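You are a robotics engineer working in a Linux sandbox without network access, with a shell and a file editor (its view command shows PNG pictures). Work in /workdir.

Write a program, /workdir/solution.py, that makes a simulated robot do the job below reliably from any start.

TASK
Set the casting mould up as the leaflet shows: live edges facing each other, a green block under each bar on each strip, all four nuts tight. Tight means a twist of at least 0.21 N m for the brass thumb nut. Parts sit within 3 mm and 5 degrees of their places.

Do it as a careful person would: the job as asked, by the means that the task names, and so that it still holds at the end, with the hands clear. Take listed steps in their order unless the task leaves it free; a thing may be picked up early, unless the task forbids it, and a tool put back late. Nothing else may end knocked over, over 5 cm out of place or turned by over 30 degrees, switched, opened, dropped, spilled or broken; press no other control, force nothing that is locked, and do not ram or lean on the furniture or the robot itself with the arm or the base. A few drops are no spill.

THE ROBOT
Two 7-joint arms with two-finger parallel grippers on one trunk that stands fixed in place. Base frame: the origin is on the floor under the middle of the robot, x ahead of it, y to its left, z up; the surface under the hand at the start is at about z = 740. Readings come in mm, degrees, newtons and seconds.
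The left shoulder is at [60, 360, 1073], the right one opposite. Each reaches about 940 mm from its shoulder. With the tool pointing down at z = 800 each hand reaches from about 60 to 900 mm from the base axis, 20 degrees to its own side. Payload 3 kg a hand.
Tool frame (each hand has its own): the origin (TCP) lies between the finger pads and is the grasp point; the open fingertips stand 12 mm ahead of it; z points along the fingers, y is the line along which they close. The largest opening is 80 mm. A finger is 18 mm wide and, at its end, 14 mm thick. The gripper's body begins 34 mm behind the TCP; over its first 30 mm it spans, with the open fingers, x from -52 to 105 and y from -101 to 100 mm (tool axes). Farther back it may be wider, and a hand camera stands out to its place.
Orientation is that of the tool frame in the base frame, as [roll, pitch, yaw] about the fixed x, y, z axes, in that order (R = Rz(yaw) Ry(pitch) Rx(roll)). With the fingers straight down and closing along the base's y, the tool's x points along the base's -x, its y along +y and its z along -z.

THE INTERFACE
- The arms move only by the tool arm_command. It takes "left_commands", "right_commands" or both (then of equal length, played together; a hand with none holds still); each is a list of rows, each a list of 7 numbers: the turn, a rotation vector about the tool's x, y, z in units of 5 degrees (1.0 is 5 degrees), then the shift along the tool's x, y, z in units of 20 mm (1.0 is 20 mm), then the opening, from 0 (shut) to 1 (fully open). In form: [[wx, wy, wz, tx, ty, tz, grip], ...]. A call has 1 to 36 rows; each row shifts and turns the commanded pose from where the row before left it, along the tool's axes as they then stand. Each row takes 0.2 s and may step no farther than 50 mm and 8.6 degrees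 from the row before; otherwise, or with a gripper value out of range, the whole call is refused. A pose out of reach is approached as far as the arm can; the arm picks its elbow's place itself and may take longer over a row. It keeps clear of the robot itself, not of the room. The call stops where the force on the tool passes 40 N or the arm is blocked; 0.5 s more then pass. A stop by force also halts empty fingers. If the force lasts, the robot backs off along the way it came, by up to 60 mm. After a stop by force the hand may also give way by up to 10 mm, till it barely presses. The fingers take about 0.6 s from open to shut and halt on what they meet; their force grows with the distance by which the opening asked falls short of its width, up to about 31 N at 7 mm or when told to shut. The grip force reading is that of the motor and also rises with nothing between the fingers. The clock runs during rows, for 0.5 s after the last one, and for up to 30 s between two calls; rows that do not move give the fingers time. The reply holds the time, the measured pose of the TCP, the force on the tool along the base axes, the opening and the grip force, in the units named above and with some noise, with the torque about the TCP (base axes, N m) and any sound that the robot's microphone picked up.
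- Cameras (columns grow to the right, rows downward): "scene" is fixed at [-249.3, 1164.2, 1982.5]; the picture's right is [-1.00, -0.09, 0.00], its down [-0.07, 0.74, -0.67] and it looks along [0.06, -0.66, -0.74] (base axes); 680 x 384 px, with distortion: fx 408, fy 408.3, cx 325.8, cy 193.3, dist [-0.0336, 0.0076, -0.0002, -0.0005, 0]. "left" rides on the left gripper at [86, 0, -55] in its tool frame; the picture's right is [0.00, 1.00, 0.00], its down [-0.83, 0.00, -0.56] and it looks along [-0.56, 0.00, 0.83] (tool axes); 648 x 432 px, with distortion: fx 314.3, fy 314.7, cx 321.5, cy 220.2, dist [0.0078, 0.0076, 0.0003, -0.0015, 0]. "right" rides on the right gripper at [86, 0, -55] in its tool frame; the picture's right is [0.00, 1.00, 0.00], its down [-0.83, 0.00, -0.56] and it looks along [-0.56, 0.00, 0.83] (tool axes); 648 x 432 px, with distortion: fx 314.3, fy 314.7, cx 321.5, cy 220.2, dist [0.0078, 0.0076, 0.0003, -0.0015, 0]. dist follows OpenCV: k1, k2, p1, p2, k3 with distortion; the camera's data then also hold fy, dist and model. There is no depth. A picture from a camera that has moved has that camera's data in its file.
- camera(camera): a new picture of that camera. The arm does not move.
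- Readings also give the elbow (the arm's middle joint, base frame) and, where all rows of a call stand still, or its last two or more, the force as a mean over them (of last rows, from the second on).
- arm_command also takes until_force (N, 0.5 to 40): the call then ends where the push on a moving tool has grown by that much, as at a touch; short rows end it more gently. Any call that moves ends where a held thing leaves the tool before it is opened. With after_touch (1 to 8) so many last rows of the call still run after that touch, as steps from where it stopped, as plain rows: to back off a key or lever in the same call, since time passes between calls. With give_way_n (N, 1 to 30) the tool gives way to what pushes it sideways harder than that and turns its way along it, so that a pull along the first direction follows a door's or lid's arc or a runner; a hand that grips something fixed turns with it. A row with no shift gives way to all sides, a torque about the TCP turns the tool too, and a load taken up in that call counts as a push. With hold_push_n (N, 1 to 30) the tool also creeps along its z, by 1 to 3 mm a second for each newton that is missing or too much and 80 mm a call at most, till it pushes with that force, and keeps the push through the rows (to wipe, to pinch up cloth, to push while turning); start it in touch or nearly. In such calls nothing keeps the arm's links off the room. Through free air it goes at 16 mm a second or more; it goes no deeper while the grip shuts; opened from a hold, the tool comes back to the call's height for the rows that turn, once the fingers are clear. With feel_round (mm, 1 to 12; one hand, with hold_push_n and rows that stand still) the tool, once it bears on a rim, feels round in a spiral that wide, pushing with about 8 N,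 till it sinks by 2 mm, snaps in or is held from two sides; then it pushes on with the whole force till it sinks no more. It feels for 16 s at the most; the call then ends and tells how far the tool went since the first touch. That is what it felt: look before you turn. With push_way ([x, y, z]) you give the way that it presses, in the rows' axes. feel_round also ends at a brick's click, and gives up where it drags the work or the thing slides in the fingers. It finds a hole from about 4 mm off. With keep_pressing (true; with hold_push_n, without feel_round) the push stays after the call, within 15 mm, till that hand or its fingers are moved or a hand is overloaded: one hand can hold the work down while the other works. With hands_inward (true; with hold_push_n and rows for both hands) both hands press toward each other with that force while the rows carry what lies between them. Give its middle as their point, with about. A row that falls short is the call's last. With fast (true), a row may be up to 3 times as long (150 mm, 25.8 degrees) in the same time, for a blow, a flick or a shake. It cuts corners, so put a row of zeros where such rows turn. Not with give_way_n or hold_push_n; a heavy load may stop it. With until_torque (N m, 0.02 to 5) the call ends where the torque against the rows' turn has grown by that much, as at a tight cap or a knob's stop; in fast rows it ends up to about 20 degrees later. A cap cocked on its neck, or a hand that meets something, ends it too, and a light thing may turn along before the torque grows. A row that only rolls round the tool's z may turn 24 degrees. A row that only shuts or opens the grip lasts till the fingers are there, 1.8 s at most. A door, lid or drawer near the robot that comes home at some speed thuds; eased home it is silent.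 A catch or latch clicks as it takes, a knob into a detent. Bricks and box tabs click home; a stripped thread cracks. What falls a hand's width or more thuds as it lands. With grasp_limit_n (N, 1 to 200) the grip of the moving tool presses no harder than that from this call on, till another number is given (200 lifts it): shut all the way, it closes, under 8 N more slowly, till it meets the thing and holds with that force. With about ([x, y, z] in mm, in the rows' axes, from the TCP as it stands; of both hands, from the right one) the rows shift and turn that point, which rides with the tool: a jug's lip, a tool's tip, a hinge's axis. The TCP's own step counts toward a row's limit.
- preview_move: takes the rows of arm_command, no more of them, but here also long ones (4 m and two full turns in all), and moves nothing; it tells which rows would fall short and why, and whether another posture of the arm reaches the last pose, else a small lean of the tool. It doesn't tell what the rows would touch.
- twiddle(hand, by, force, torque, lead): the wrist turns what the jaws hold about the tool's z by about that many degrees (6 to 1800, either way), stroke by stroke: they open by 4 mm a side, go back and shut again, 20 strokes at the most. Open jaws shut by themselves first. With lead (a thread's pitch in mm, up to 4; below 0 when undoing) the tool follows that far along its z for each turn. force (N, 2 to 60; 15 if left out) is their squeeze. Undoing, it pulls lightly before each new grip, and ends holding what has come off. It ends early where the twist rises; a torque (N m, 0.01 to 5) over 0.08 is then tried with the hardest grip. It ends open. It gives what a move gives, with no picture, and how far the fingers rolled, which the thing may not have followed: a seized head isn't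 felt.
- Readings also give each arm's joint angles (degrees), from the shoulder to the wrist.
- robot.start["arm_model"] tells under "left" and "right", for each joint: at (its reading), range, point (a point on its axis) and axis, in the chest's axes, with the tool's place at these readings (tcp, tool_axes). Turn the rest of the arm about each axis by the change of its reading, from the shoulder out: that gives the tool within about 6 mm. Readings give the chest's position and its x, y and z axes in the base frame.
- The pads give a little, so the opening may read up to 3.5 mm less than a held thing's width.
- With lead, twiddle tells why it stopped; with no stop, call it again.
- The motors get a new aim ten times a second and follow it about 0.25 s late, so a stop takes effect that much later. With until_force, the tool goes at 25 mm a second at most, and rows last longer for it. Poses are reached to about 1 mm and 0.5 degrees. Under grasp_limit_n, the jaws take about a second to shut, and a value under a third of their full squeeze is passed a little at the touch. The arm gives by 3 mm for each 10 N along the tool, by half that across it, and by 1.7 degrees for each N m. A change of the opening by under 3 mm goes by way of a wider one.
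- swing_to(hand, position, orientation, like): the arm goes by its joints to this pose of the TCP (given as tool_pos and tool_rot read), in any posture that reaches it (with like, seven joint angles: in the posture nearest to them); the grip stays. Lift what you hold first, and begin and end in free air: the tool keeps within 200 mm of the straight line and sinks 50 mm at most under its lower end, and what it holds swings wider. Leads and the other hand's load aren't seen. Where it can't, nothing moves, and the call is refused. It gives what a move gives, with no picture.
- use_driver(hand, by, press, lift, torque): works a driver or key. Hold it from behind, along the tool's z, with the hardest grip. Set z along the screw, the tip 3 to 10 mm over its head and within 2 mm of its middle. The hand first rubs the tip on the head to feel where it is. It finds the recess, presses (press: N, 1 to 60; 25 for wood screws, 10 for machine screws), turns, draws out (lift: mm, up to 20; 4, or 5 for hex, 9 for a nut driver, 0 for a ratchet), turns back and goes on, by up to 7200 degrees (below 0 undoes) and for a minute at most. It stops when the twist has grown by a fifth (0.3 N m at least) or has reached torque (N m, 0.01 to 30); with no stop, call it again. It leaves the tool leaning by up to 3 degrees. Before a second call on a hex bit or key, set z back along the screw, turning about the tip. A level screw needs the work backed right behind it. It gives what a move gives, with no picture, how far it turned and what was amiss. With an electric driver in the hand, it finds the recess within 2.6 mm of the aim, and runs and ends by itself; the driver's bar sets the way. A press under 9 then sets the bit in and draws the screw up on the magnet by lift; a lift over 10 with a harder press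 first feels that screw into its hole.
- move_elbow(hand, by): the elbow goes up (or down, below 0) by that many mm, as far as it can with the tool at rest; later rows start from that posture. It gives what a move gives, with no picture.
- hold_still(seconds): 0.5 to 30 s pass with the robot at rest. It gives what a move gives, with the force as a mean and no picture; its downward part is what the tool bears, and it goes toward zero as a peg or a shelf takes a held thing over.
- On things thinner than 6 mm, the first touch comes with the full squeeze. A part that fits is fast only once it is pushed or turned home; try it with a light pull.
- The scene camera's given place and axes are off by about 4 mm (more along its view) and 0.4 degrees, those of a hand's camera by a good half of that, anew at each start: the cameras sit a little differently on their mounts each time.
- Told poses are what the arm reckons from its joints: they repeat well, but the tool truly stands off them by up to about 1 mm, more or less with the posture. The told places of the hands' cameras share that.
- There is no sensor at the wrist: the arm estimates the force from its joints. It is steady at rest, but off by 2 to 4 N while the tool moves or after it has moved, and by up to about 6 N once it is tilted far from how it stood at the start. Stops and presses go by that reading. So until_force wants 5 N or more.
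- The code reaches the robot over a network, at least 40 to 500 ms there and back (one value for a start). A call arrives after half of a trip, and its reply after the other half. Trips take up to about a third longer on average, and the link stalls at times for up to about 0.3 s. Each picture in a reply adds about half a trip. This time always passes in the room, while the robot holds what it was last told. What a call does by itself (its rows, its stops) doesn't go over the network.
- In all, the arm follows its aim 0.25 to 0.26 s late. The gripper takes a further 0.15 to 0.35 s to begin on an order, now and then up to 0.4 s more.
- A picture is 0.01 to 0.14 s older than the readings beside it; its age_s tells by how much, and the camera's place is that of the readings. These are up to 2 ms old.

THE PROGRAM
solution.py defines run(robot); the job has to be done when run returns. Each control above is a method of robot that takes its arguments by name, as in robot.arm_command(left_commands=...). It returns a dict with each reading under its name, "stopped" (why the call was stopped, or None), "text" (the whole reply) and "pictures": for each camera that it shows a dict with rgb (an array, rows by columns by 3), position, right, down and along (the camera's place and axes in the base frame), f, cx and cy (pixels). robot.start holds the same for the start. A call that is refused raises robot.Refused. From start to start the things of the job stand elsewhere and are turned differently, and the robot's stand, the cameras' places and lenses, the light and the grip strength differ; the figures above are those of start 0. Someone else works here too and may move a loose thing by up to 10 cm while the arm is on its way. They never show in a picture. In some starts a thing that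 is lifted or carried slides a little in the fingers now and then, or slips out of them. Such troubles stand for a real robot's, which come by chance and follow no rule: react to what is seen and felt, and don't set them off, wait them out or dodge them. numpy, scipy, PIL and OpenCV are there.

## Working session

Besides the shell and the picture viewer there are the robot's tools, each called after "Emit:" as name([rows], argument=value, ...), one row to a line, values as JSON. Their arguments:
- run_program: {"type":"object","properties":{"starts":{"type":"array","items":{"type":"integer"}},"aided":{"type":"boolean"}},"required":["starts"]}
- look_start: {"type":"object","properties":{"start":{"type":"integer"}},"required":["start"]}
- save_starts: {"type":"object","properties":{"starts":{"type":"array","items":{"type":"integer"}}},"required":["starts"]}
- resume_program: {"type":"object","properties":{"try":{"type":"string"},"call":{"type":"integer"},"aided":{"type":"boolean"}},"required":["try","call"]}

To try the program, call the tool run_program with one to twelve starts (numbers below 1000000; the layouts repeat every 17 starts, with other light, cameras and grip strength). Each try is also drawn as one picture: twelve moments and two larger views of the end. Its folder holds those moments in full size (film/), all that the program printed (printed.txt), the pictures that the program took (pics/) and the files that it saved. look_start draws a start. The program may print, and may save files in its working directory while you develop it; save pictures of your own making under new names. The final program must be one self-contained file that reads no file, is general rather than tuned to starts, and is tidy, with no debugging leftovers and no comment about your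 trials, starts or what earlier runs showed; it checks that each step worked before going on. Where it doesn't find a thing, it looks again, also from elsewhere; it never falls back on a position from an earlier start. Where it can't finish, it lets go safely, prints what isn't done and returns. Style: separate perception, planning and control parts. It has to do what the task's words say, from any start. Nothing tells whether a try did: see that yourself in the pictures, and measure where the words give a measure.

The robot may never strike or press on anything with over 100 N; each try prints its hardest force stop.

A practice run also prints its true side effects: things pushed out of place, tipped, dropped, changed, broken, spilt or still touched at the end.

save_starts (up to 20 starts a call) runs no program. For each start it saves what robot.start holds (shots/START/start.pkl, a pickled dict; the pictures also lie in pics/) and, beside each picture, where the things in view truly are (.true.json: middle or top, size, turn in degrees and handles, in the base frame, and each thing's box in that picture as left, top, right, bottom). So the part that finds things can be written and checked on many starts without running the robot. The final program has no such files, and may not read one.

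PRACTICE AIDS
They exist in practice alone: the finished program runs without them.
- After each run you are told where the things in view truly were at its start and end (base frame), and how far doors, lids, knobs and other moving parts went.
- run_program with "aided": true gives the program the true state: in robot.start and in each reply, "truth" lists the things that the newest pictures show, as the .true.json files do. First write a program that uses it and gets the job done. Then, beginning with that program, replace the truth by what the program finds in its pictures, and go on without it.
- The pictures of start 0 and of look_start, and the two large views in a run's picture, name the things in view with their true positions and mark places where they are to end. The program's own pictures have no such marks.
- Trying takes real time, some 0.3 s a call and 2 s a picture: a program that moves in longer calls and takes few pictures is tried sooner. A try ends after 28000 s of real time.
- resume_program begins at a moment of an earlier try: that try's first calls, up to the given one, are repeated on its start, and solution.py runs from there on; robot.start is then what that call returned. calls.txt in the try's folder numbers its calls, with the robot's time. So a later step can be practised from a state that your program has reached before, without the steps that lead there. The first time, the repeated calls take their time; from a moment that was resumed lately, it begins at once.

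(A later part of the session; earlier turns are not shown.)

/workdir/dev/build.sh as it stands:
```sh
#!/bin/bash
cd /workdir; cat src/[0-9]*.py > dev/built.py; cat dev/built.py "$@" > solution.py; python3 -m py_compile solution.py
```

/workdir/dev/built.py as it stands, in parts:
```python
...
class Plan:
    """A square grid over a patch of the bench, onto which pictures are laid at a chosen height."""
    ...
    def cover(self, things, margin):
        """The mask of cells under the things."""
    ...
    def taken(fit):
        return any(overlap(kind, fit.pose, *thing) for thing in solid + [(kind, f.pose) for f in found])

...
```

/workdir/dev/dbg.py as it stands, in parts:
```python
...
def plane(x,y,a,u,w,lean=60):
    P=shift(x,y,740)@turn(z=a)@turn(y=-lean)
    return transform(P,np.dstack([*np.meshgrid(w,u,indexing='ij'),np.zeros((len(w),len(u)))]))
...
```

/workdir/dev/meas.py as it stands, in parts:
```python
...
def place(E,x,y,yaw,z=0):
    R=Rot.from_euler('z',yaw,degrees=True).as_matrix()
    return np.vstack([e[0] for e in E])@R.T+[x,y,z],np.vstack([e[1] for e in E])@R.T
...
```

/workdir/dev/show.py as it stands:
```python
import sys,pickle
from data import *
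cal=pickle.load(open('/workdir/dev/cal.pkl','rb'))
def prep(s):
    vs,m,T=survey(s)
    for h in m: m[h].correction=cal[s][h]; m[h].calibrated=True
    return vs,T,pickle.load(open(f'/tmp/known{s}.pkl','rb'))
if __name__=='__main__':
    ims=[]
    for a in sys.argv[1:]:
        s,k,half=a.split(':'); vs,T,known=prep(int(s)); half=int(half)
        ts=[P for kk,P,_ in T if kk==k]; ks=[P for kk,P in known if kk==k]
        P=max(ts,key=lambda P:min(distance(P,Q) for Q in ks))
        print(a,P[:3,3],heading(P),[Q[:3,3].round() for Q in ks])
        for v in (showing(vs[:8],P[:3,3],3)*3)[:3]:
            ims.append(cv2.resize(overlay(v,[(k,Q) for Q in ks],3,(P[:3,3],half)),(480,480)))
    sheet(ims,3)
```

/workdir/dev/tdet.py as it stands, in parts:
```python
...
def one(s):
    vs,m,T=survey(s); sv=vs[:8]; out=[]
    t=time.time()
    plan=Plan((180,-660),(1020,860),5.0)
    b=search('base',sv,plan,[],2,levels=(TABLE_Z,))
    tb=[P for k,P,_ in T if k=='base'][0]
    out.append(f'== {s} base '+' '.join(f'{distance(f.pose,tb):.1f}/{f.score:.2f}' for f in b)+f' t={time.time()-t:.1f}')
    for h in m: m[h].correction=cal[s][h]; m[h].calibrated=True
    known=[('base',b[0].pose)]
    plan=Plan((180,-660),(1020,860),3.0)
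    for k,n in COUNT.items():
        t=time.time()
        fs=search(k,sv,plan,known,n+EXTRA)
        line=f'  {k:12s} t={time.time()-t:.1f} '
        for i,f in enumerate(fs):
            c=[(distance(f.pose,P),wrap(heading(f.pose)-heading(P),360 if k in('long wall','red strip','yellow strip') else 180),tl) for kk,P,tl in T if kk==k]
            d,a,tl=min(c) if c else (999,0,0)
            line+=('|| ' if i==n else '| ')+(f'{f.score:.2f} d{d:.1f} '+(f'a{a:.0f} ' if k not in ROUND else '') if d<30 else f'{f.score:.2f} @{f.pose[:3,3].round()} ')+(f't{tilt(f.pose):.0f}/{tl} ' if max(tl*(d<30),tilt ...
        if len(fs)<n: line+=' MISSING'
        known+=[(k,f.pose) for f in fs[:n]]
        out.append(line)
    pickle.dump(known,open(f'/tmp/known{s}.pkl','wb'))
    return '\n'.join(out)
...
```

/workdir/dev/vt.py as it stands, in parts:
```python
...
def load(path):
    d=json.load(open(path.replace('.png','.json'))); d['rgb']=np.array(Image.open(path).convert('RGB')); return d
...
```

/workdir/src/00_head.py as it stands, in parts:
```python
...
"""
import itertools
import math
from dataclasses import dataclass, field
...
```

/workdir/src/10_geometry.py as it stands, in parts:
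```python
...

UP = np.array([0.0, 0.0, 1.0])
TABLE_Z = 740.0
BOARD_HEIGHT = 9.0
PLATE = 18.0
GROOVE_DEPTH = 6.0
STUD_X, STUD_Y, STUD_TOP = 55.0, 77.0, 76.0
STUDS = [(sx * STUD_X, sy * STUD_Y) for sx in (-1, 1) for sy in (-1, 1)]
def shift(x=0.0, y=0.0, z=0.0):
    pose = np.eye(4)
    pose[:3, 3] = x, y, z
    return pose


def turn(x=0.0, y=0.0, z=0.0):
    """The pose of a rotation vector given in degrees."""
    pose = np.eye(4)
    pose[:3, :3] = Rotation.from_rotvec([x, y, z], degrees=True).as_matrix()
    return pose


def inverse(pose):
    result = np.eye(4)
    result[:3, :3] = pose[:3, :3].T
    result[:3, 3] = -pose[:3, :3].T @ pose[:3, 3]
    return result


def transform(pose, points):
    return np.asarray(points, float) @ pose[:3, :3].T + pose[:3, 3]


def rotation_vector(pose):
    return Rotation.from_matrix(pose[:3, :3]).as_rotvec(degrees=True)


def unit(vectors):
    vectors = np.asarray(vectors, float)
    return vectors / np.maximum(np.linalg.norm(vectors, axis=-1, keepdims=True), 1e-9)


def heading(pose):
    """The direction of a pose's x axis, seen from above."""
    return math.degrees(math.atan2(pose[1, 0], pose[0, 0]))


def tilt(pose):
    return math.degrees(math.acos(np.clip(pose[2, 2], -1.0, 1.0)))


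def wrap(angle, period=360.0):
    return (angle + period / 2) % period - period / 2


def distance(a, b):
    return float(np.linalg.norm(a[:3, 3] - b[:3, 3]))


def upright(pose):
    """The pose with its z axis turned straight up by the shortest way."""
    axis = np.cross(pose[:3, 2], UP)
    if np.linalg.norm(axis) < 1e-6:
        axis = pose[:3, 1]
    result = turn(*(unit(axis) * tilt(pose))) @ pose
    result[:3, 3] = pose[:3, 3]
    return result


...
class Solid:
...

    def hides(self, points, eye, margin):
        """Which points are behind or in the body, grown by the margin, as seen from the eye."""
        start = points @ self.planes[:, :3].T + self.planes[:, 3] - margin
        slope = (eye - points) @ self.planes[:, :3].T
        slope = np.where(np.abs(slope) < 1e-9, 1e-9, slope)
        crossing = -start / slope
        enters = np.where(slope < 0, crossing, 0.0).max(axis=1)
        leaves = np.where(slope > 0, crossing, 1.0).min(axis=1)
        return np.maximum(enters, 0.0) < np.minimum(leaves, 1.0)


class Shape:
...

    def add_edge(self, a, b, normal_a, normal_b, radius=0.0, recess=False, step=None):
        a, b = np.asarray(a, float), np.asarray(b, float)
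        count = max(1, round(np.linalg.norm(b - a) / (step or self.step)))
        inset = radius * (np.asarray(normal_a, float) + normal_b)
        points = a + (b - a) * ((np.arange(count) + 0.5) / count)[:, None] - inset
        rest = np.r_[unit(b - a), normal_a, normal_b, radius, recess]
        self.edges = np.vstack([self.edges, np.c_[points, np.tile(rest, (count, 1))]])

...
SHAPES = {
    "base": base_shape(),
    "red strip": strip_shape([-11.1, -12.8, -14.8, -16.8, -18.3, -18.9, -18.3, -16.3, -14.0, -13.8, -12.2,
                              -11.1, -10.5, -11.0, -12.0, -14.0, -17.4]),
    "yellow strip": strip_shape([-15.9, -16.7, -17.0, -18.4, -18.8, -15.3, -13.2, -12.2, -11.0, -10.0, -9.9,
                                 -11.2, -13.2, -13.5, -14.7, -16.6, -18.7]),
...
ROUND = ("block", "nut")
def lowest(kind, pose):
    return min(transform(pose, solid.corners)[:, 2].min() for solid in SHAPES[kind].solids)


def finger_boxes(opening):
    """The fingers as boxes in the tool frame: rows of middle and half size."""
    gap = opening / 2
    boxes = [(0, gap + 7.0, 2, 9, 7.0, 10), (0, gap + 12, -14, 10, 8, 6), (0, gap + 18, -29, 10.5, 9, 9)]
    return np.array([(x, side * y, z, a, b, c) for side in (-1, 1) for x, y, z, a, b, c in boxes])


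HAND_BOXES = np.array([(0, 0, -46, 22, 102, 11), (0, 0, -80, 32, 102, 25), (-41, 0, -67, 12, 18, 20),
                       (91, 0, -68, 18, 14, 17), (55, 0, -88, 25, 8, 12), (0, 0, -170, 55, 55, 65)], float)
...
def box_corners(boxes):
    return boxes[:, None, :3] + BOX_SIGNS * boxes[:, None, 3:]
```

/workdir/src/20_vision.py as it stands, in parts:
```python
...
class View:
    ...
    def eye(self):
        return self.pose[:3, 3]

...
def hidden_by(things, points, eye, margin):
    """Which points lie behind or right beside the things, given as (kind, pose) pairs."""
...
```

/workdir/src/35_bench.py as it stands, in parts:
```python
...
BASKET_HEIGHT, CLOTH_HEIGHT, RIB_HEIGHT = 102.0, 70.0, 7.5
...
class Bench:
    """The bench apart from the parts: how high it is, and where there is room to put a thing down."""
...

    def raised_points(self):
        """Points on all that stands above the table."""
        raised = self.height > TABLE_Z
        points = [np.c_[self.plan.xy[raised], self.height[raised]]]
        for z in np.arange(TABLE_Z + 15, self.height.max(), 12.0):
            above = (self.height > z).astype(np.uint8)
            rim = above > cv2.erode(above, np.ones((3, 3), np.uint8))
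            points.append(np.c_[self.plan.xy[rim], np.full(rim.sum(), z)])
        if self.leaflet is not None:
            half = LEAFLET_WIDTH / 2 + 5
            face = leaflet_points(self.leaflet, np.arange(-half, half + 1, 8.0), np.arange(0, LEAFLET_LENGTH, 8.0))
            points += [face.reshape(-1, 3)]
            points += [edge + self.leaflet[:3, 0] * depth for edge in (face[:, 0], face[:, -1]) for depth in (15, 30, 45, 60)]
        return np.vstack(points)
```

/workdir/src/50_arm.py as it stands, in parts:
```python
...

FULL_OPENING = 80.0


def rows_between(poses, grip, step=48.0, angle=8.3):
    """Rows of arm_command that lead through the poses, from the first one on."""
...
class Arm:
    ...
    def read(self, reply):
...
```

View /tmp/m0.png

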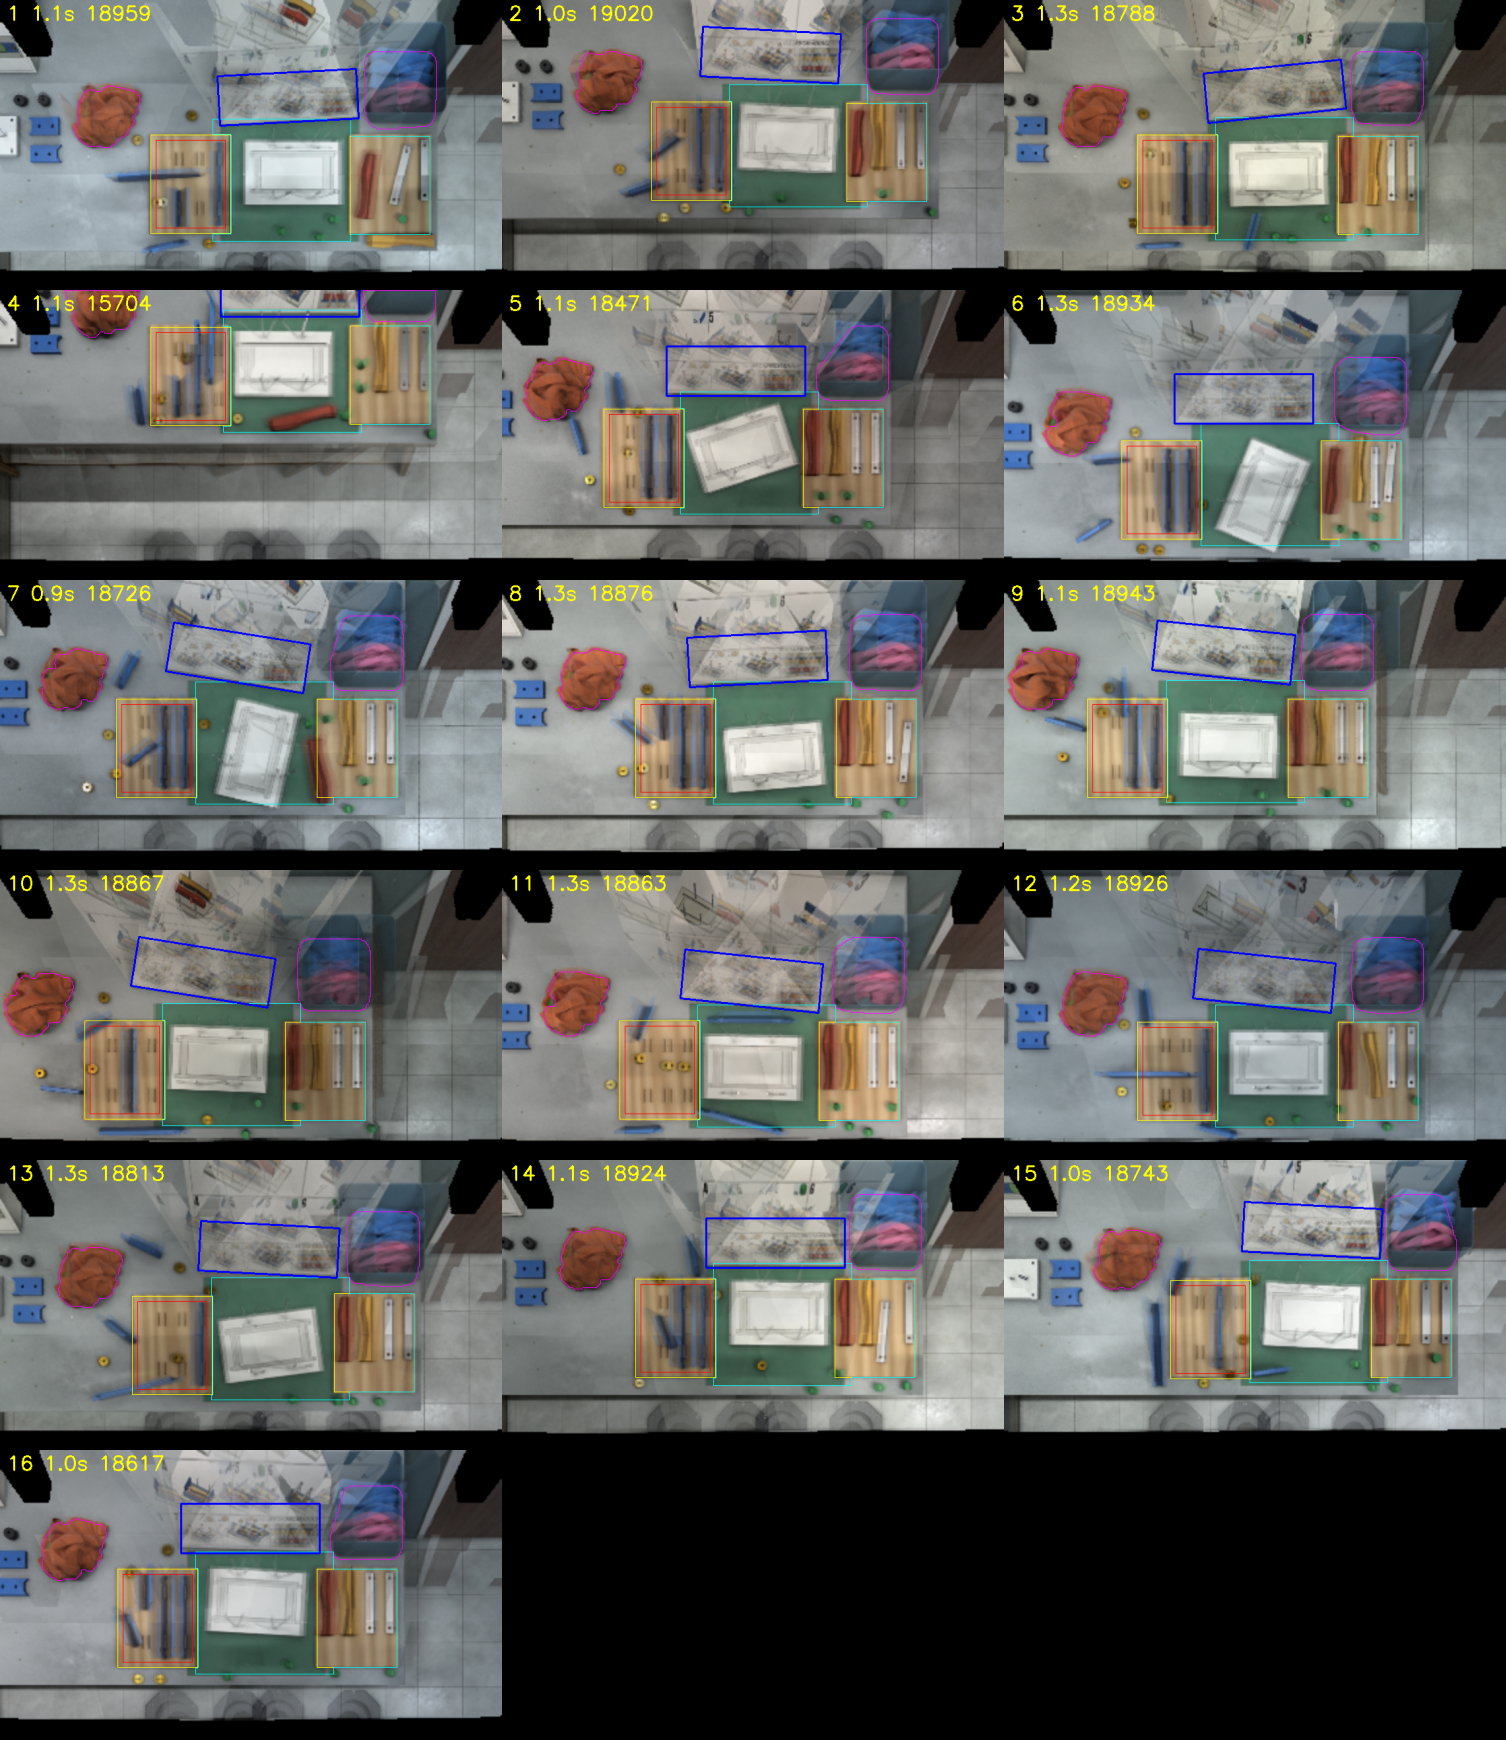

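```bash
cd /workdir; python3 - <<'EOF'
p='src/10_geometry.py'; s=open(p).read()
s=s.replace('''    def hides(self, points, eye, margin):''','''    def skin(self, spacing):
        """Points all over the surface."""
        points = []
        for triangle in self.corners[ConvexHull(self.corners).simplices]:
            count = math.ceil(np.linalg.norm(triangle - np.roll(triangle, 1, axis=0), axis=1).max() / spacing)
            a, b = np.triu_indices(count + 1)
            points.append(np.c_[a, b - a, count - b] @ triangle / count)
        points = np.vstack(points)
        outer_first = points[np.argsort(-np.linalg.norm(points - points.mean(axis=0), axis=1))]
        return outer_first[np.unique(np.round(outer_first / spacing), axis=0, return_index=True)[1]]

    def hides(self, points, eye, margin):''')
s=s.replace('''    def add_edge(self''','''    @functools.cached_property
    def skin(self):
        return np.vstack([solid.skin(0.6 * self.step) for solid in self.solids])

    def add_edge(self''',1)
s=s.replace('''UP = np.array([0.0, 0.0, 1.0])
''','''UP = np.array([0.0, 0.0, 1.0])
DOWN = np.diag([-1.0, 1.0, -1.0, 1.0])
''')
s=s.replace('''def upright(pose):''','''def angle_between(a, b):
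    return math.degrees(math.acos(np.clip((np.sum(a[:3, :3] * b[:3, :3]) - 1) / 2, -1.0, 1.0)))


def raised(pose, height):
    return shift(z=height) @ pose


def upright(pose):''')
open(p,'w').write(s)
p='src/00_head.py'; s=open(p).read()
s=s.replace("import itertools\n","import functools\nimport itertools\n")
open(p,'w').write(s)
EOF
cat > src/40_planning.py <<'EOF'

# ======================================================================================
# Planning, 1: the mould as the leaflet shows it, and what is known of the scene
# ======================================================================================

@dataclass(eq=False)
class Slot:
    """A part's place on the base. It may first touch something `entry` mm above that place."""
    kind: str
    pose: np.ndarray
    entry: float = 0.0


@dataclass(eq=False)
class Part:
    kind: str
    pose: np.ndarray
    slot: Slot = None
    tight: bool = False


HALF_TURNS = (np.eye(4), turn(z=180))
STEPS = [
    [Slot(kind, half @ shift(0, 30.2, 12)) for kind, half in zip(("yellow strip", "red strip"), HALF_TURNS)],
    [Slot("long wall", half @ shift(0, 56, 15), GROOVE_DEPTH) for half in HALF_TURNS],
    [Slot("short wall", half @ shift(106, 0, 15) @ turn(z=90), 42.0) for half in HALF_TURNS],
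    [Slot("block", shift(x, math.copysign(33.6, y), 35)) for x, y in STUDS],
    [Slot("bar", half @ shift(STUD_X, 0, 52) @ turn(z=90), 30.0) for half in HALF_TURNS],
    [Slot("nut", shift(x, y, 65.5), 18.0) for x, y in STUDS],
]
NEEDED = collections.Counter(slot.kind for step in STEPS for slot in step)


class Scene:
    """Where the base, the parts and the obstacles are believed to be."""

    def __init__(self):
        self.base = None
        self.bench = None
        self.parts = []
        self.refused = []

    def things(self, *without):
        base = [] if self.base is None else [("base", self.base)]
        return base + [(part.kind, part.pose) for part in self.parts if part not in without]

    def points(self, *without):
        clouds = [transform(pose, SHAPES[kind].skin) for kind, pose in self.things(*without)]
        return np.vstack(clouds + [self.bench.points if self.bench else np.zeros((0, 3))])

    def move_base(self, pose):
        for part in self.parts:
            if part.slot:
                part.pose = pose @ inverse(self.base) @ part.pose
        self.base = pose

    def open_slots(self, step):
        return [slot for slot in step if not any(part.slot is slot for part in self.parts)]

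    def missing(self):
        return NEEDED - collections.Counter(part.kind for part in self.parts)


# ======================================================================================
# Planning, 2: reach, clearance and routes
# ======================================================================================

SHOULDERS = {"left": np.array([60.0, 360.0, 1073.0]), "right": np.array([60.0, -360.0, 1073.0])}
MIDDLE_TWIST = {"left": -45.0, "right": 45.0}
REACH = (203.0, 712.0)
CAMERA = shift(86, 0, -55) @ turn(y=-34.2) @ turn(z=90)


def wrist_distance(side, pose):
    """How far the wrist joint is from the shoulder when the tool has this pose."""
    axis = pose[:3, 2]
    flange = pose[:3, 3] - 207.0 * axis - SHOULDERS[side]
    return float(np.linalg.norm(flange - 88.0 * unit(flange - (flange @ axis) * axis)))


def azimuth(side, point):
    return math.degrees(math.atan2(point[1] - SHOULDERS[side][1], point[0] - SHOULDERS[side][0]))


def twist_and_lean(side, pose, near=0.0):
    """The wrist's twist from the middle of its range, and the tool's lean in the arm's plane."""
    relative = turn(z=-azimuth(side, pose[:3, 3])) @ pose @ DOWN
    level = upright(relative)
    twist = near + wrap(heading(level) - MIDDLE_TWIST[side] - near)
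    return np.r_[twist, rotation_vector(relative @ inverse(level))[:2]]


def tool_pose(side, point, twist, lean_x=0.0, lean_y=0.0):
    return (shift(*point) @ turn(z=azimuth(side, point)) @ turn(lean_x, lean_y)
            @ turn(z=twist + MIDDLE_TWIST[side]) @ DOWN)


def within_reach(side, pose):
    """The pose, shifted toward or away from the shoulder as far as the arm needs."""
    outward = unit((pose[:3, 3] - SHOULDERS[side]) * (1, 1, 0))
    for _ in range(4):
        span = wrist_distance(side, pose)
        pose = shift(*(outward * (np.clip(span, *REACH) - span))) @ pose
    return pose


def reach_cost(scene, side, pose, headroom=0.0):
    """How awkward a tool pose is for an arm, which must also be able to rise from it."""
    spans = [wrist_distance(side, raised(pose, height)) for height in (0.0, headroom)]
    lean = tilt(pose @ DOWN)
    if min(spans) < REACH[0] or max(spans) > REACH[1] or lean > 56:
        return math.inf
    twist = abs(twist_and_lean(side, pose)[0])
    if twist > 150 or any(s == side and np.linalg.norm(p[:2, 3] - pose[:2, 3]) < 10 and angle_between(p, pose) < 10
                          for s, p in scene.refused):
        return math.inf
    return (0.3 * lean + 0.01 * twist + 0.15 * max(0.0, twist - 95) + 0.005 * spans[0]
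            + 0.1 * max(0.0, spans[0] - 670) + 0.1 * max(0.0, 240 - spans[0]))


def hand_boxes(opening, load=None):
    """The gripper as boxes in the tool frame, with the box around a held (kind, pose)."""
    boxes = [finger_boxes(opening), HAND_BOXES]
    if load:
        corners = transform(load[1], np.vstack([solid.corners for solid in SHAPES[load[0]].solids]))
        low, high = corners.min(axis=0), corners.max(axis=0)
        boxes.append(np.r_[(low + high) / 2, (high - low) / 2][None])
    return np.vstack(boxes)


def clearance(points, boxes, pose, stretch=1.0):
    """The least gap between the boxes and the points or the table; gaps along z count `stretch` times."""
    corners = transform(pose, box_corners(boxes).reshape(-1, 3))
    low, high = corners.min(axis=0), corners.max(axis=0)
    near = transform(inverse(pose), points[((points > low - 20) & (points < high + 20)).all(axis=1)])
    gaps = (np.abs(near[:, None] - boxes[:, :3]) - boxes[:, 3:]) * (1.0, 1.0, stretch)
    return min(gaps.max(axis=2).min(initial=20.0), stretch * (low[2] - TABLE_Z))


def route(points, side, start, twist, goal, boxes):
    """Poses that lead straight up, across at the lowest height that is clear, and straight down."""
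    first, last = twist_and_lean(side, start, twist), twist_and_lean(side, goal)
    swing = azimuth(side, goal[:3, 3]) - azimuth(side, start[:3, 3])
    count = 1 + int(max(distance(start, goal) / 44, math.hypot(last[0] - first[0] + swing, *(last - first)[1:]) / 7.8))
    for height in (0, 820, 845, 870, 900, 940, 990, 1050, 1110):
        a, b = (raised(pose, max(0.0, height - pose[2, 3]))[:3, 3] for pose in (start, goal))
        across = [within_reach(side, tool_pose(side, a + (b - a) * share, *(first + (last - first) * share)))
                  for share in np.linspace(0, 1, count + 1)]
        if all(clearance(points, boxes, pose) > 12 for pose in across):
            rise, sink = ([within_reach(side, raised(pose, z)) for z in np.arange(40, top[2] - pose[2, 3] - 10, 40)]
                          for pose, top in ((start, a), (goal, b)))
            path = [start] + rise + across + sink[::-1] + [goal]
            return [pose for before, pose in zip(path, path[1:])
                    if pose is goal or distance(before, pose) + angle_between(before, pose) > 0.2]
    return None


def viewpoints(scene, side, target, distances):
    """The tool poses from which a hand's camera has the target in the middle, as (cost, pose)."""
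    points, boxes, found = scene.points(), hand_boxes(FULL_OPENING), []
    for (rank, span), yaw, lean in itertools.product(enumerate(distances), range(0, 360, 30), (8, -14, 28)):
        pose = turn(z=yaw) @ turn(y=lean) @ DOWN
        pose = shift(*(target - transform(pose @ CAMERA, (0, 0, span)))) @ pose
        cost = reach_cost(scene, side, pose)
        if cost < math.inf and clearance(points, boxes, pose) > 15:
            hidden = hidden_by(scene.things(), (target + 14 * UP)[None], (pose @ CAMERA)[:3, 3], 0.0)[0]
            found.append((cost + 4 * rank + 15 * hidden, pose))
    return found


def next_viewpoint(candidates, target, taken, near, apart):
    """The handiest viewpoint, close to the `near` poses, that is `apart` degrees from those taken."""
    def sight(pose):
        return unit((pose @ CAMERA)[:3, 3] - target)

    def cost(candidate):
        base_cost, pose = candidate
        gap = min((math.degrees(math.acos(min(1.0, sight(pose) @ sight(other)))) for other in taken), default=apart)
        return base_cost + 2 * max(0.0, apart - gap) + sum(0.04 * angle_between(pose, other) for other in near)

    return min(candidates, key=cost)[1] if candidates else None


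# ======================================================================================
# Planning, 3: how to hold a part and where to take it
# ======================================================================================

# For each kind: the height of the pads' middle on the part, how far the TCP may stand off from it,
# and how far along the part it may be toward the camera's side; the better choices come first.
GRIPS = {
    "long wall": (16.0, (7.0,), (24, 0, -24, 48, -48, 72, -72)),
    "short wall": (16.0, (7.0,), (0, 15, -15, 30, -30)),
    "red strip": (0.0, (5.0, 10.0), (0, 14, -14, 30, -30, 50, -50)),
    "yellow strip": (0.0, (5.0, 10.0), (0, 14, -14, 30, -30, 50, -50)),
    "bar": (0.0, (7.7,), (10, 0, -15, 30, -30)),
    "block": (0.0, (10.0, 5.0, 14.0), (0,)),
    "nut": (2.5, (6.0, 10.5), (0,)),
}
LEVEL_ENOUGH = 6.0
RELEASE_PLAY = 8.0


@dataclass
class Hold:
    """The tool's pose in the part's frame, and the part's width between the pads."""
    pose: np.ndarray
    width: float
    cost: float = 0.0

    @property
    def pitch(self):
        return tilt(self.pose @ DOWN)


@dataclass
class Goal:
    """A pose of a part at which it is taken or left."""
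    pose: np.ndarray
    cost: float = 0.0
    slot: Slot = None
    opening: float = 0.0


@dataclass
class Transfer:
    part: Part
    side: str
    hold: Hold
    source: Goal
    goal: Goal

    @property
    def cost(self):
        return self.hold.cost + self.source.cost + self.goal.cost

    @property
    def grasp(self):
        return self.source.pose @ self.hold.pose


@functools.cache
def holds(kind):
    level, standoffs, offsets = GRIPS[kind]
    pitches = range(-120, 121, 15) if kind in ROUND else (0, -12, 12, -24, 24)
    sides = (1,) if len(symmetries(kind, np.eye(4))) > 1 else (1, -1)
    found = []
    for (i, standoff), (j, offset), pitch, way in itertools.product(enumerate(standoffs), enumerate(offsets), pitches, sides):
        x, middle, width = -way * offset, 0.0, 27.5 if kind == "nut" else SHAPES[kind].size[1]
        if kind.endswith("strip"):
            edge = np.interp(np.linspace(x - 9, x + 9, 7), *SHAPES[kind].live_edge.T).min()
            middle, width = (19 + edge) / 2, 19 - edge
        pose = shift(x, middle, level) @ turn(z=90 - 90 * way) @ turn(y=pitch) @ shift(z=standoff) @ DOWN
        found.append(Hold(pose, width, 2.0 * i + 1.5 * j + 0.05 * abs(pitch)))
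    return sorted(found, key=lambda hold: hold.cost)


def symmetries(kind, pose):
    """The poses in which a part looks the same and the fingers can close level on it."""
    if kind not in ROUND:
        return [pose @ half for half in HALF_TURNS[:2 if kind in ("bar", "short wall") else 1]]
    if kind == "block" and pose[2, 2] < 0:
        pose = pose @ turn(y=180)
    if min(tilt(pose), 180 - tilt(pose)) < LEVEL_ENOUGH:
        level = upright(pose) @ turn(y=180 * (pose[2, 2] < 0))
        return [level @ turn(z=angle) for angle in np.arange(0, 360, 22.5)]
    pose = pose @ turn(z=math.degrees(math.atan2(pose[2, 1], pose[2, 0])))
    return [pose @ half @ over for half in HALF_TURNS for over in (np.eye(4), turn(y=180))[:2 if kind == "block" else 1]]


def best_goal(scene, points, side, hold, goals, plays, limit=math.inf):
    """The goal at which the hand has most ease and room, with the fingers open by one of the plays."""
    best = None
    for cost, goal in sorted(((g.cost + reach_cost(scene, side, g.pose @ hold.pose, 35.0), g) for g in goals),
                             key=lambda option: option[0]):
        if cost >= limit:
            break
        tool = goal.pose @ hold.pose
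        on_ribs = scene.bench.is_ribbed(tool[:2, 3]) and tool[2, 3] - 12 < TABLE_Z + BOARD_HEIGHT + RIB_HEIGHT
        for rank, play in enumerate(plays):
            gap = clearance(points, hand_boxes(hold.width + play), tool, stretch=3.0)
            total = cost + 1.5 * rank + 1.5 * max(0.0, 6 - gap) + 6 * on_ribs
            if gap > 1.5 and total < limit:
                best, limit = Goal(goal.pose, total, goal.slot, hold.width + play), total
    return best


def slot_goals(scene, kind, slots, hold):
    if kind == "nut" and hold.pitch > LEVEL_ENOUGH:
        return []
    return [Goal(pose, slot=slot) for slot in slots if slot.kind == kind
            for pose in symmetries(kind, scene.base @ slot.pose)]


def plan_transfer(scene, part, goals_for, sides=SHOULDERS):
    """The cheapest way to take a part to one of the goals that `goals_for(hold)` gives."""
    around, with_part = scene.points(part), scene.points()
    sources = [Goal(pose) for pose in symmetries(part.kind, part.pose)]
    best, limit = None, math.inf
    for hold, side in itertools.product(holds(part.kind), sides):
        goals = goals_for(hold) if hold.cost < limit else []
        source = goals and best_goal(scene, with_part, side, hold, sources, (16.0, 10.0, 6.0), limit - hold.cost)
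        goal = source and best_goal(scene, around, side, hold, goals, (RELEASE_PLAY,), limit - hold.cost - source.cost)
        if goal:
            best = Transfer(part, side, hold, source, goal)
            limit = best.cost
    return best


def plan_direct(scene, part, slots, sides=SHOULDERS):
    return plan_transfer(scene, part, lambda hold: slot_goals(scene, part.kind, slots, hold), sides)


def free_spots(scene, part):
    """Poses in which a part can stand on its own on the mat or a flat board, the roomiest first."""
    bench, plan, (length, width, height) = scene.bench, scene.bench.plan, SHAPES[part.kind].size
    free = bench.room & ~plan.cover(scene.things(part), 0)
    spine = np.linspace(-1, 1, 9) * (length - width) / 2
    spots = []
    for level, yaw in itertools.product((TABLE_Z, TABLE_Z + BOARD_HEIGHT), range(0, 1 if part.kind in ROUND else 360, 45)):
        room = plan.cell * cv2.distanceTransform((free & (bench.height == level)).astype(np.uint8), cv2.DIST_L2, 3)
        cells = np.round(np.outer(spine, turn(z=yaw)[:2, 0]) / plan.cell).astype(int)
        gaps = np.min([np.roll(room, (-y, -x), (0, 1)) for x, y in cells], axis=0) - width / 2
        merit = np.minimum(gaps, 40) - 0.05 * np.linalg.norm(plan.xy - scene.base[:2, 3], axis=2) + 100
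        merit[gaps < 6] = 0
        for _ in range(10 if part.kind in ROUND else 2):
            cell = np.unravel_index(merit.argmax(), merit.shape)
            if merit[cell] > 0:
                spots.append((merit[cell], shift(*plan.xy[cell], level + height / 2) @ turn(z=yaw)))
                merit[np.linalg.norm(plan.xy - plan.xy[cell], axis=2) < 50] = 0
    return [pose for _, pose in sorted(spots, key=lambda spot: -spot[0])]


def staging_goals(scene, part, slots):
    """Where and how to let go of a part so that it comes to rest ready for a direct transfer."""
    goals, start, usable = [], part.pose, 0
    leans = (0, -14, 14, -27, 27) if part.kind in ROUND else (0,)
    if part.kind == "nut" and tilt(start) > 110:
        leans = (-90, 90, -100, 100)
    for spot in free_spots(scene, part):
        part.pose = spot
        onward = usable < 5 and plan_direct(scene, part, slots)
        if onward:
            usable += 1
            for pose, lean in itertools.product(symmetries(part.kind, spot), leans):
                pose = pose @ turn(y=lean)
                pose = raised(pose, lowest(part.kind, spot) - lowest(part.kind, pose))
                goals.append(Goal(pose, onward.cost + 0.5 * abs(abs(lean) - abs(leans[0]))))
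    part.pose = start
    return goals


def plan_staging(scene, part, slots, sides=SHOULDERS):
    goals = staging_goals(scene, part, slots)
    return plan_transfer(scene, part, lambda hold: goals, sides)


def plan_next(scene, parts, slots, sides=SHOULDERS):
    """The next transfer for one of the parts: straight to a slot, or else by way of a free spot."""
    for planner in (plan_direct, plan_staging):
        options = [transfer for transfer in (planner(scene, part, slots, sides) for part in parts) if transfer]
        if options:
            return min(options, key=lambda transfer: transfer.cost)
    return None
EOF
python3 - <<'EOF'
p='/workdir/src/35_bench.py'; s=open(p).read()
s=s.replace('''    def raised_points(self):''','''    def is_ribbed(self, point):
        column, row = np.clip(np.round((point - self.plan.low) / self.plan.cell), 0, np.subtract(self.ribbed.shape[::-1], 1))
        return bool(self.ribbed[int(row), int(column)])

    def raised_points(self):''')
s=s.replace("        raised = self.height > TABLE_Z\n        points = [np.c_[self.plan.xy[raised], self.height[raised]]]","        covered = self.height > TABLE_Z\n        points = [np.c_[self.plan.xy[covered], self.height[covered]]]")
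open(p,'w').write(s)
p='/workdir/src/00_head.py'; s=open(p).read()
s=s.replace("import functools\n","import collections\nimport functools\n")
open(p,'w').write(s)
p='/workdir/src/50_arm.py'; s=open(p).read()
s=s.replace("FULL_OPENING = 80.0\n\n\n","")
open(p,'w').write(s)
p='/workdir/src/10_geometry.py'; s=open(p).read()
s=s.replace("PLATE = 18.0\n","PLATE = 18.0\nFULL_OPENING = 80.0\n")
open(p,'w').write(s)
EOF
dev/build.sh; cd dev; cat > tplan.py <<'EOF'
from show import *
import time
from multiprocessing import Pool
def scene_of(s):
    vs,T,known=prep(s); sc=Scene(); B=known[0][1]
    if B[0,1]<0: B=B@turn(z=180)
    sc.base=B; sc.parts=[Part(k,P) for k,P in known[1:]]; sc.bench=Bench(vs[:8],Plan((180,-660),(1100,860),4.0),known)
    for p in sc.parts:
        if p.kind not in ROUND and tilt(p.pose)<5: p.pose=upright(p.pose)
        if lowest(p.kind,p.pose)<741 : p.pose=raised(p.pose,740-lowest(p.kind,p.pose))
        elif abs(lowest(p.kind,p.pose)-749)<3 : p.pose=raised(p.pose,749-lowest(p.kind,p.pose))
    return sc
def one(s):
    sc=scene_of(s); out=[f'== {s} base {sc.base[:3,3]} {heading(sc.base):.0f}']
    for step in STEPS:
        for it in range(9):
            slots=sc.open_slots(step)
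            if not slots: break
            parts=[p for p in sc.parts if not p.slot and p.kind in [x.kind for x in slots]]
            t=time.time(); tr=plan_next(sc,parts,slots); t=time.time()-t
            if not tr:
                out.append(f'  NO PLAN {[(p.kind,p.pose[:3,3].round(),round(tilt(p.pose))) for p in parts]} {t:.1f}s')
                for x in slots:
                    p=[p for p in parts if not p.slot and p.kind==x.kind]
                    if p: p[0].slot=x; p[0].pose=sc.base@x.pose
                break
            a=twist_and_lean(tr.side,tr.grasp); b=twist_and_lean(tr.side,tr.goal.pose@tr.hold.pose)
            if tr.cost>LIM or not tr.goal.slot or t>3:
                out.append(f'  {tr.part.kind:12s} {tr.part.pose[:3,3].round()} t{tilt(tr.part.pose):.0f} {tr.side:5s} hold {tr.hold.pose[:3,3].round()} p{tr.hold.pitch:.0f} c {tr.hold.cost:.0f}+{tr.source.cost:.0f}+{tr.goal.cost:.0f} play {tr.source.opening-tr.hold.width:.0f} {a.round()} {b.round()} '+('' if tr.goal.slot else f'STAGE {tr.goal.pose[:3,3].round()} t{tilt(tr.goal.pose):.0f}')+f' {t:.1f}s')
            tr.part.slot=tr.goal.slot; tr.part.pose=tr.goal.pose if tr.goal.slot else upright(tr.goal.pose)
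            if not tr.goal.slot: tr.part.pose=raised(tr.part.pose,lowest(tr.part.kind,tr.goal.pose)-lowest(tr.part.kind,tr.part.pose))
    return '\n'.join(out)
LIM=22
if __name__=='__main__':
    print(CAMERA.round(2))
    with Pool(2) as p:
        for o in p.imap(one,[int(a) for a in sys.argv[1:]] or range(1,17)): print(o,flush=True)
EOF
sed -i "s/        known+=\[(k,f.pose) for f in fs\[:n\]\]/        known+=[(k,f.pose) for f in fs[:n]]/" tdet.py; python3 tdet.py 10 | grep nut; time python3 tplan.py
```

```text
  nut          t=1.9 | 0.95 d1.6 | 0.93 d6.9 t5/0 | 0.93 d1.2 | 0.87 d2.2 t5/0 || 0.56 @[972. 231. 755.] t54/0 
[[  0.    -0.83  -0.56  86.  ]
 [  1.     0.     0.     0.  ]
 [  0.    -0.56   0.83 -55.  ]
 [  0.     0.     0.     1.  ]]
== 1 base [535.04 -28.3  759.83] -90
== 2 base [635.77  -5.79 760.28] -93
== 3 base [529.29  27.39 756.93] -89
  red strip    [ 541. -178.  761.] t0 left  hold [0. 2. 5.] p0 c 0+5+2 play 16 [94.  0. -0.] [-7.  0.  0.]  3.3s
  nut          [382. 465. 753.] t54 left  hold [0. 0. 8.] p0 c 0+24+3 play 16 [125. -53.   9.] [-9. -0. -0.]  0.0s
== 4 base [823.33   0.4  757.04] -90
  NO PLAN [('red strip', array([665., -57., 752.]), 0), ('yellow strip', array([ 841., -297.,  761.]), 0)] 33.7s
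  NO PLAN [('long wall', array([892., 216., 770.]), 0)] 6.1s
  short wall   [725. 315. 770.] t0 left  hold [ 0.  0. 23.] p0 c 0+3+16 play 16 [49.  0. -0.] [-15.   0.   0.] STAGE [680.   0. 761.] t0 2.4s
  block        [ 754. -232.  760.] t1 right hold [-7.  0. 12.] p30 c 6+12+14 play 16 [-10.  17. -25.] [-44.   1. -30.]  2.8s
  block        [ 825. -234.  761.] t3 right hold [10.  0. 10.] p45 c 6+22+30 play 16 [125.  -7. -44.] [130.  -4. -45.]  1.2s
  NO PLAN [('bar', array([ 842., -424.,  755.]), 0)] 12.1s
  NO PLAN [('nut', array([722., 368., 757.]), 3), ('nut', array([842., 292., 757.]), 2)] 4.8s
== 5 base [568.8  131.38 759.11] -73
  red strip    [590. -79. 761.] t0 left  hold [0. 2. 5.] p0 c 0+7+2 play 16 [85.  0. -0.] [-1.  0.  0.]  4.0s
== 6 base [435.53  72.78 758.  ] -22
  red strip    [ 477. -137.  761.] t0 right hold [0. 2. 5.] p0 c 0+4+3 play 16 [-79.   0.   0.] [65.  0. -0.]  3.9s
  nut          [274. 438. 748.] t3 left  hold [2. 0. 8.] p15 c 1+8+12 play 16 [25.  5. 14.] [-34.  15.   3.] STAGE [340. -48. 748.] t0 4.7s
  nut          [407. 255. 751.] t33 left  hold [-5.  0. 12.] p30 c 4+3+15 play 16 [-42.   3.   0.] [ 13. -16. -25.] STAGE [ 384. -160.  756.] t0 2.3s
== 7 base [529.66  82.09 760.87] -13
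  red strip    [ 477. -109.  761.] t0 right hold [0. 2. 5.] p0 c 0+4+4 play 16 [-66.  -0.  -0.] [80. -0. -0.]  3.0s
== 8 base [518.2   33.79 758.65] -86
  block        [ 384. -354.  751.] t2 right hold [ 0.  0. 10.] p0 c 0+2+3 play 16 [-46.   0.   0.] [-79.  -0.  -0.]  4.3s
  block        [377. -71. 751.] t1 right hold [ 0.  0. 10.] p0 c 0+2+3 play 16 [-42.   0.  -0.] [-76.  -0.  -0.]  3.5s
  block        [ 381. -215.  752.] t90 left  hold [-7.  0.  7.] p45 c 2+17+29 play 16 [-76.  38. -23.] [-27. -17.  -6.] STAGE [664. 156. 755.] t27 7.4s
== 9 base [552.89 177.81 758.64] -92
  red strip    [590. -27. 761.] t0 left  hold [ 0.  2. 10.] p0 c 2+5+2 play 16 [82.  0. -0.] [-25.   0.   0.]  3.3s
== 10 base [485.27 192.46 758.35] -92
  red strip    [490. -29. 761.] t0 left  hold [0. 2. 5.] p0 c 0+6+2 play 16 [87.  0. -0.] [-24.  -0.  -0.]  3.5s
  long wall    [273. 429. 761.] t0 right hold [24.  0. 23.] p0 c 0+8+10 play 16 [-29.   0.  -0.] [-83.   0.   0.] STAGE [448. -80. 770.] t0 4.3s
== 11 base [457.51  98.91 759.03] -91
  red strip    [ 490. -128.  761.] t0 left  hold [0. 2. 5.] p0 c 0+7+2 play 16 [94.  0.  0.] [-11.   0.   0.]  3.2s
  NO PLAN [('long wall', array([602., 105., 761.]), 0)] 4.1s
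== 12 base [474.84  31.05 758.98] -90
  NO PLAN [('bar', array([ 491., -376.,  752.]), 0)] 1.8s
  nut          [296.  54. 748.] t7 right hold [ 3.  0. 13.] p15 c 3+11+11 play 16 [23. -7.  3.] [ -0. -11.  11.] STAGE [ 424. -208.  756.] t0 3.4s
== 13 base [493.72  40.6  752.22] -83
  block        [332. -29. 751.] t1 left  hold [ 0.  0. 10.] p0 c 0+2+3 play 16 [-35.   0.   0.] [87.  0.  0.]  6.3s
  block        [ 325. -290.  751.] t1 left  hold [ 0.  0. 10.] p0 c 0+4+3 play 16 [-45.  -0.  -0.] [82.  0.  0.]  5.0s
  block        [ 327. -211.  751.] t1 right hold [ 0.  0. 14.] p0 c 4+1+3 play 16 [-7.  0.  0.] [-78.   0.   0.]  3.9s
  block        [ 327. -166.  752.] t90 right hold [-7.  0.  7.] p45 c 2+16+23 play 16 [-78.  25.  38.] [-19.  14. -28.] STAGE [ 492. -208.  763.] t14 5.6s
  nut          [660. 221. 751.] t37 left  hold [-3.  0. 13.] p15 c 3+10+12 play 16 [ 73. -10.  20.] [  8.  -9. -12.] STAGE [ 492. -212.  756.] t0 2.0s
== 14 base [588.75  22.35 756.82] -90
  red strip    [ 590. -177.  761.] t0 left  hold [0. 2. 5.] p0 c 0+7+3 play 16 [90.  0.  0.] [-11.   0.  -0.]  4.1s
  yellow strip [ 590. -247.  761.] t0 right hold [-28.   1.  10.] p12 c 9+11+7 play 16 [-56.  -2. -12.] [ 8. 10. -7.]  3.1s
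  block        [ 368. -283.  751.] t1 right hold [ 0.  0. 10.] p0 c 0+2+3 play 16 [-36.   0.  -0.] [-79.  -0.  -0.]  3.9s
  block        [ 373. -368.  757.] t87 right hold [-7.  0.  7.] p45 c 2+15+24 play 16 [-43.  -1.  42.] [-39.   3. -31.] STAGE [436. -52. 754.] t14 4.8s
  nut          [648. 207. 749.] t16 left  hold [-3.  0. 13.] p15 c 3+6+12 play 16 [-29.   1.   0.] [  9.  -9. -12.] STAGE [436. 132. 748.] t0 2.3s
== 15 base [582.43 -77.93 761.52] -93
  nut          [692. 100. 754.] t86 left  hold [-9.  0.  8.] p60 c 5+16+32 play 16 [-32.  25.   6.] [ 41.  -2. -33.] STAGE [436.  36. 750.] t27 3.7s
== 16 base [587.95  80.33 761.62] -93
  red strip    [ 590. -127.  761.] t0 left  hold [0. 2. 5.] p0 c 0+7+3 play 16 [88.  0. -0.] [-19.   0.   0.]  3.2s
real	2m41.163s
user	5m7.651s
sys	0m0.830s
```

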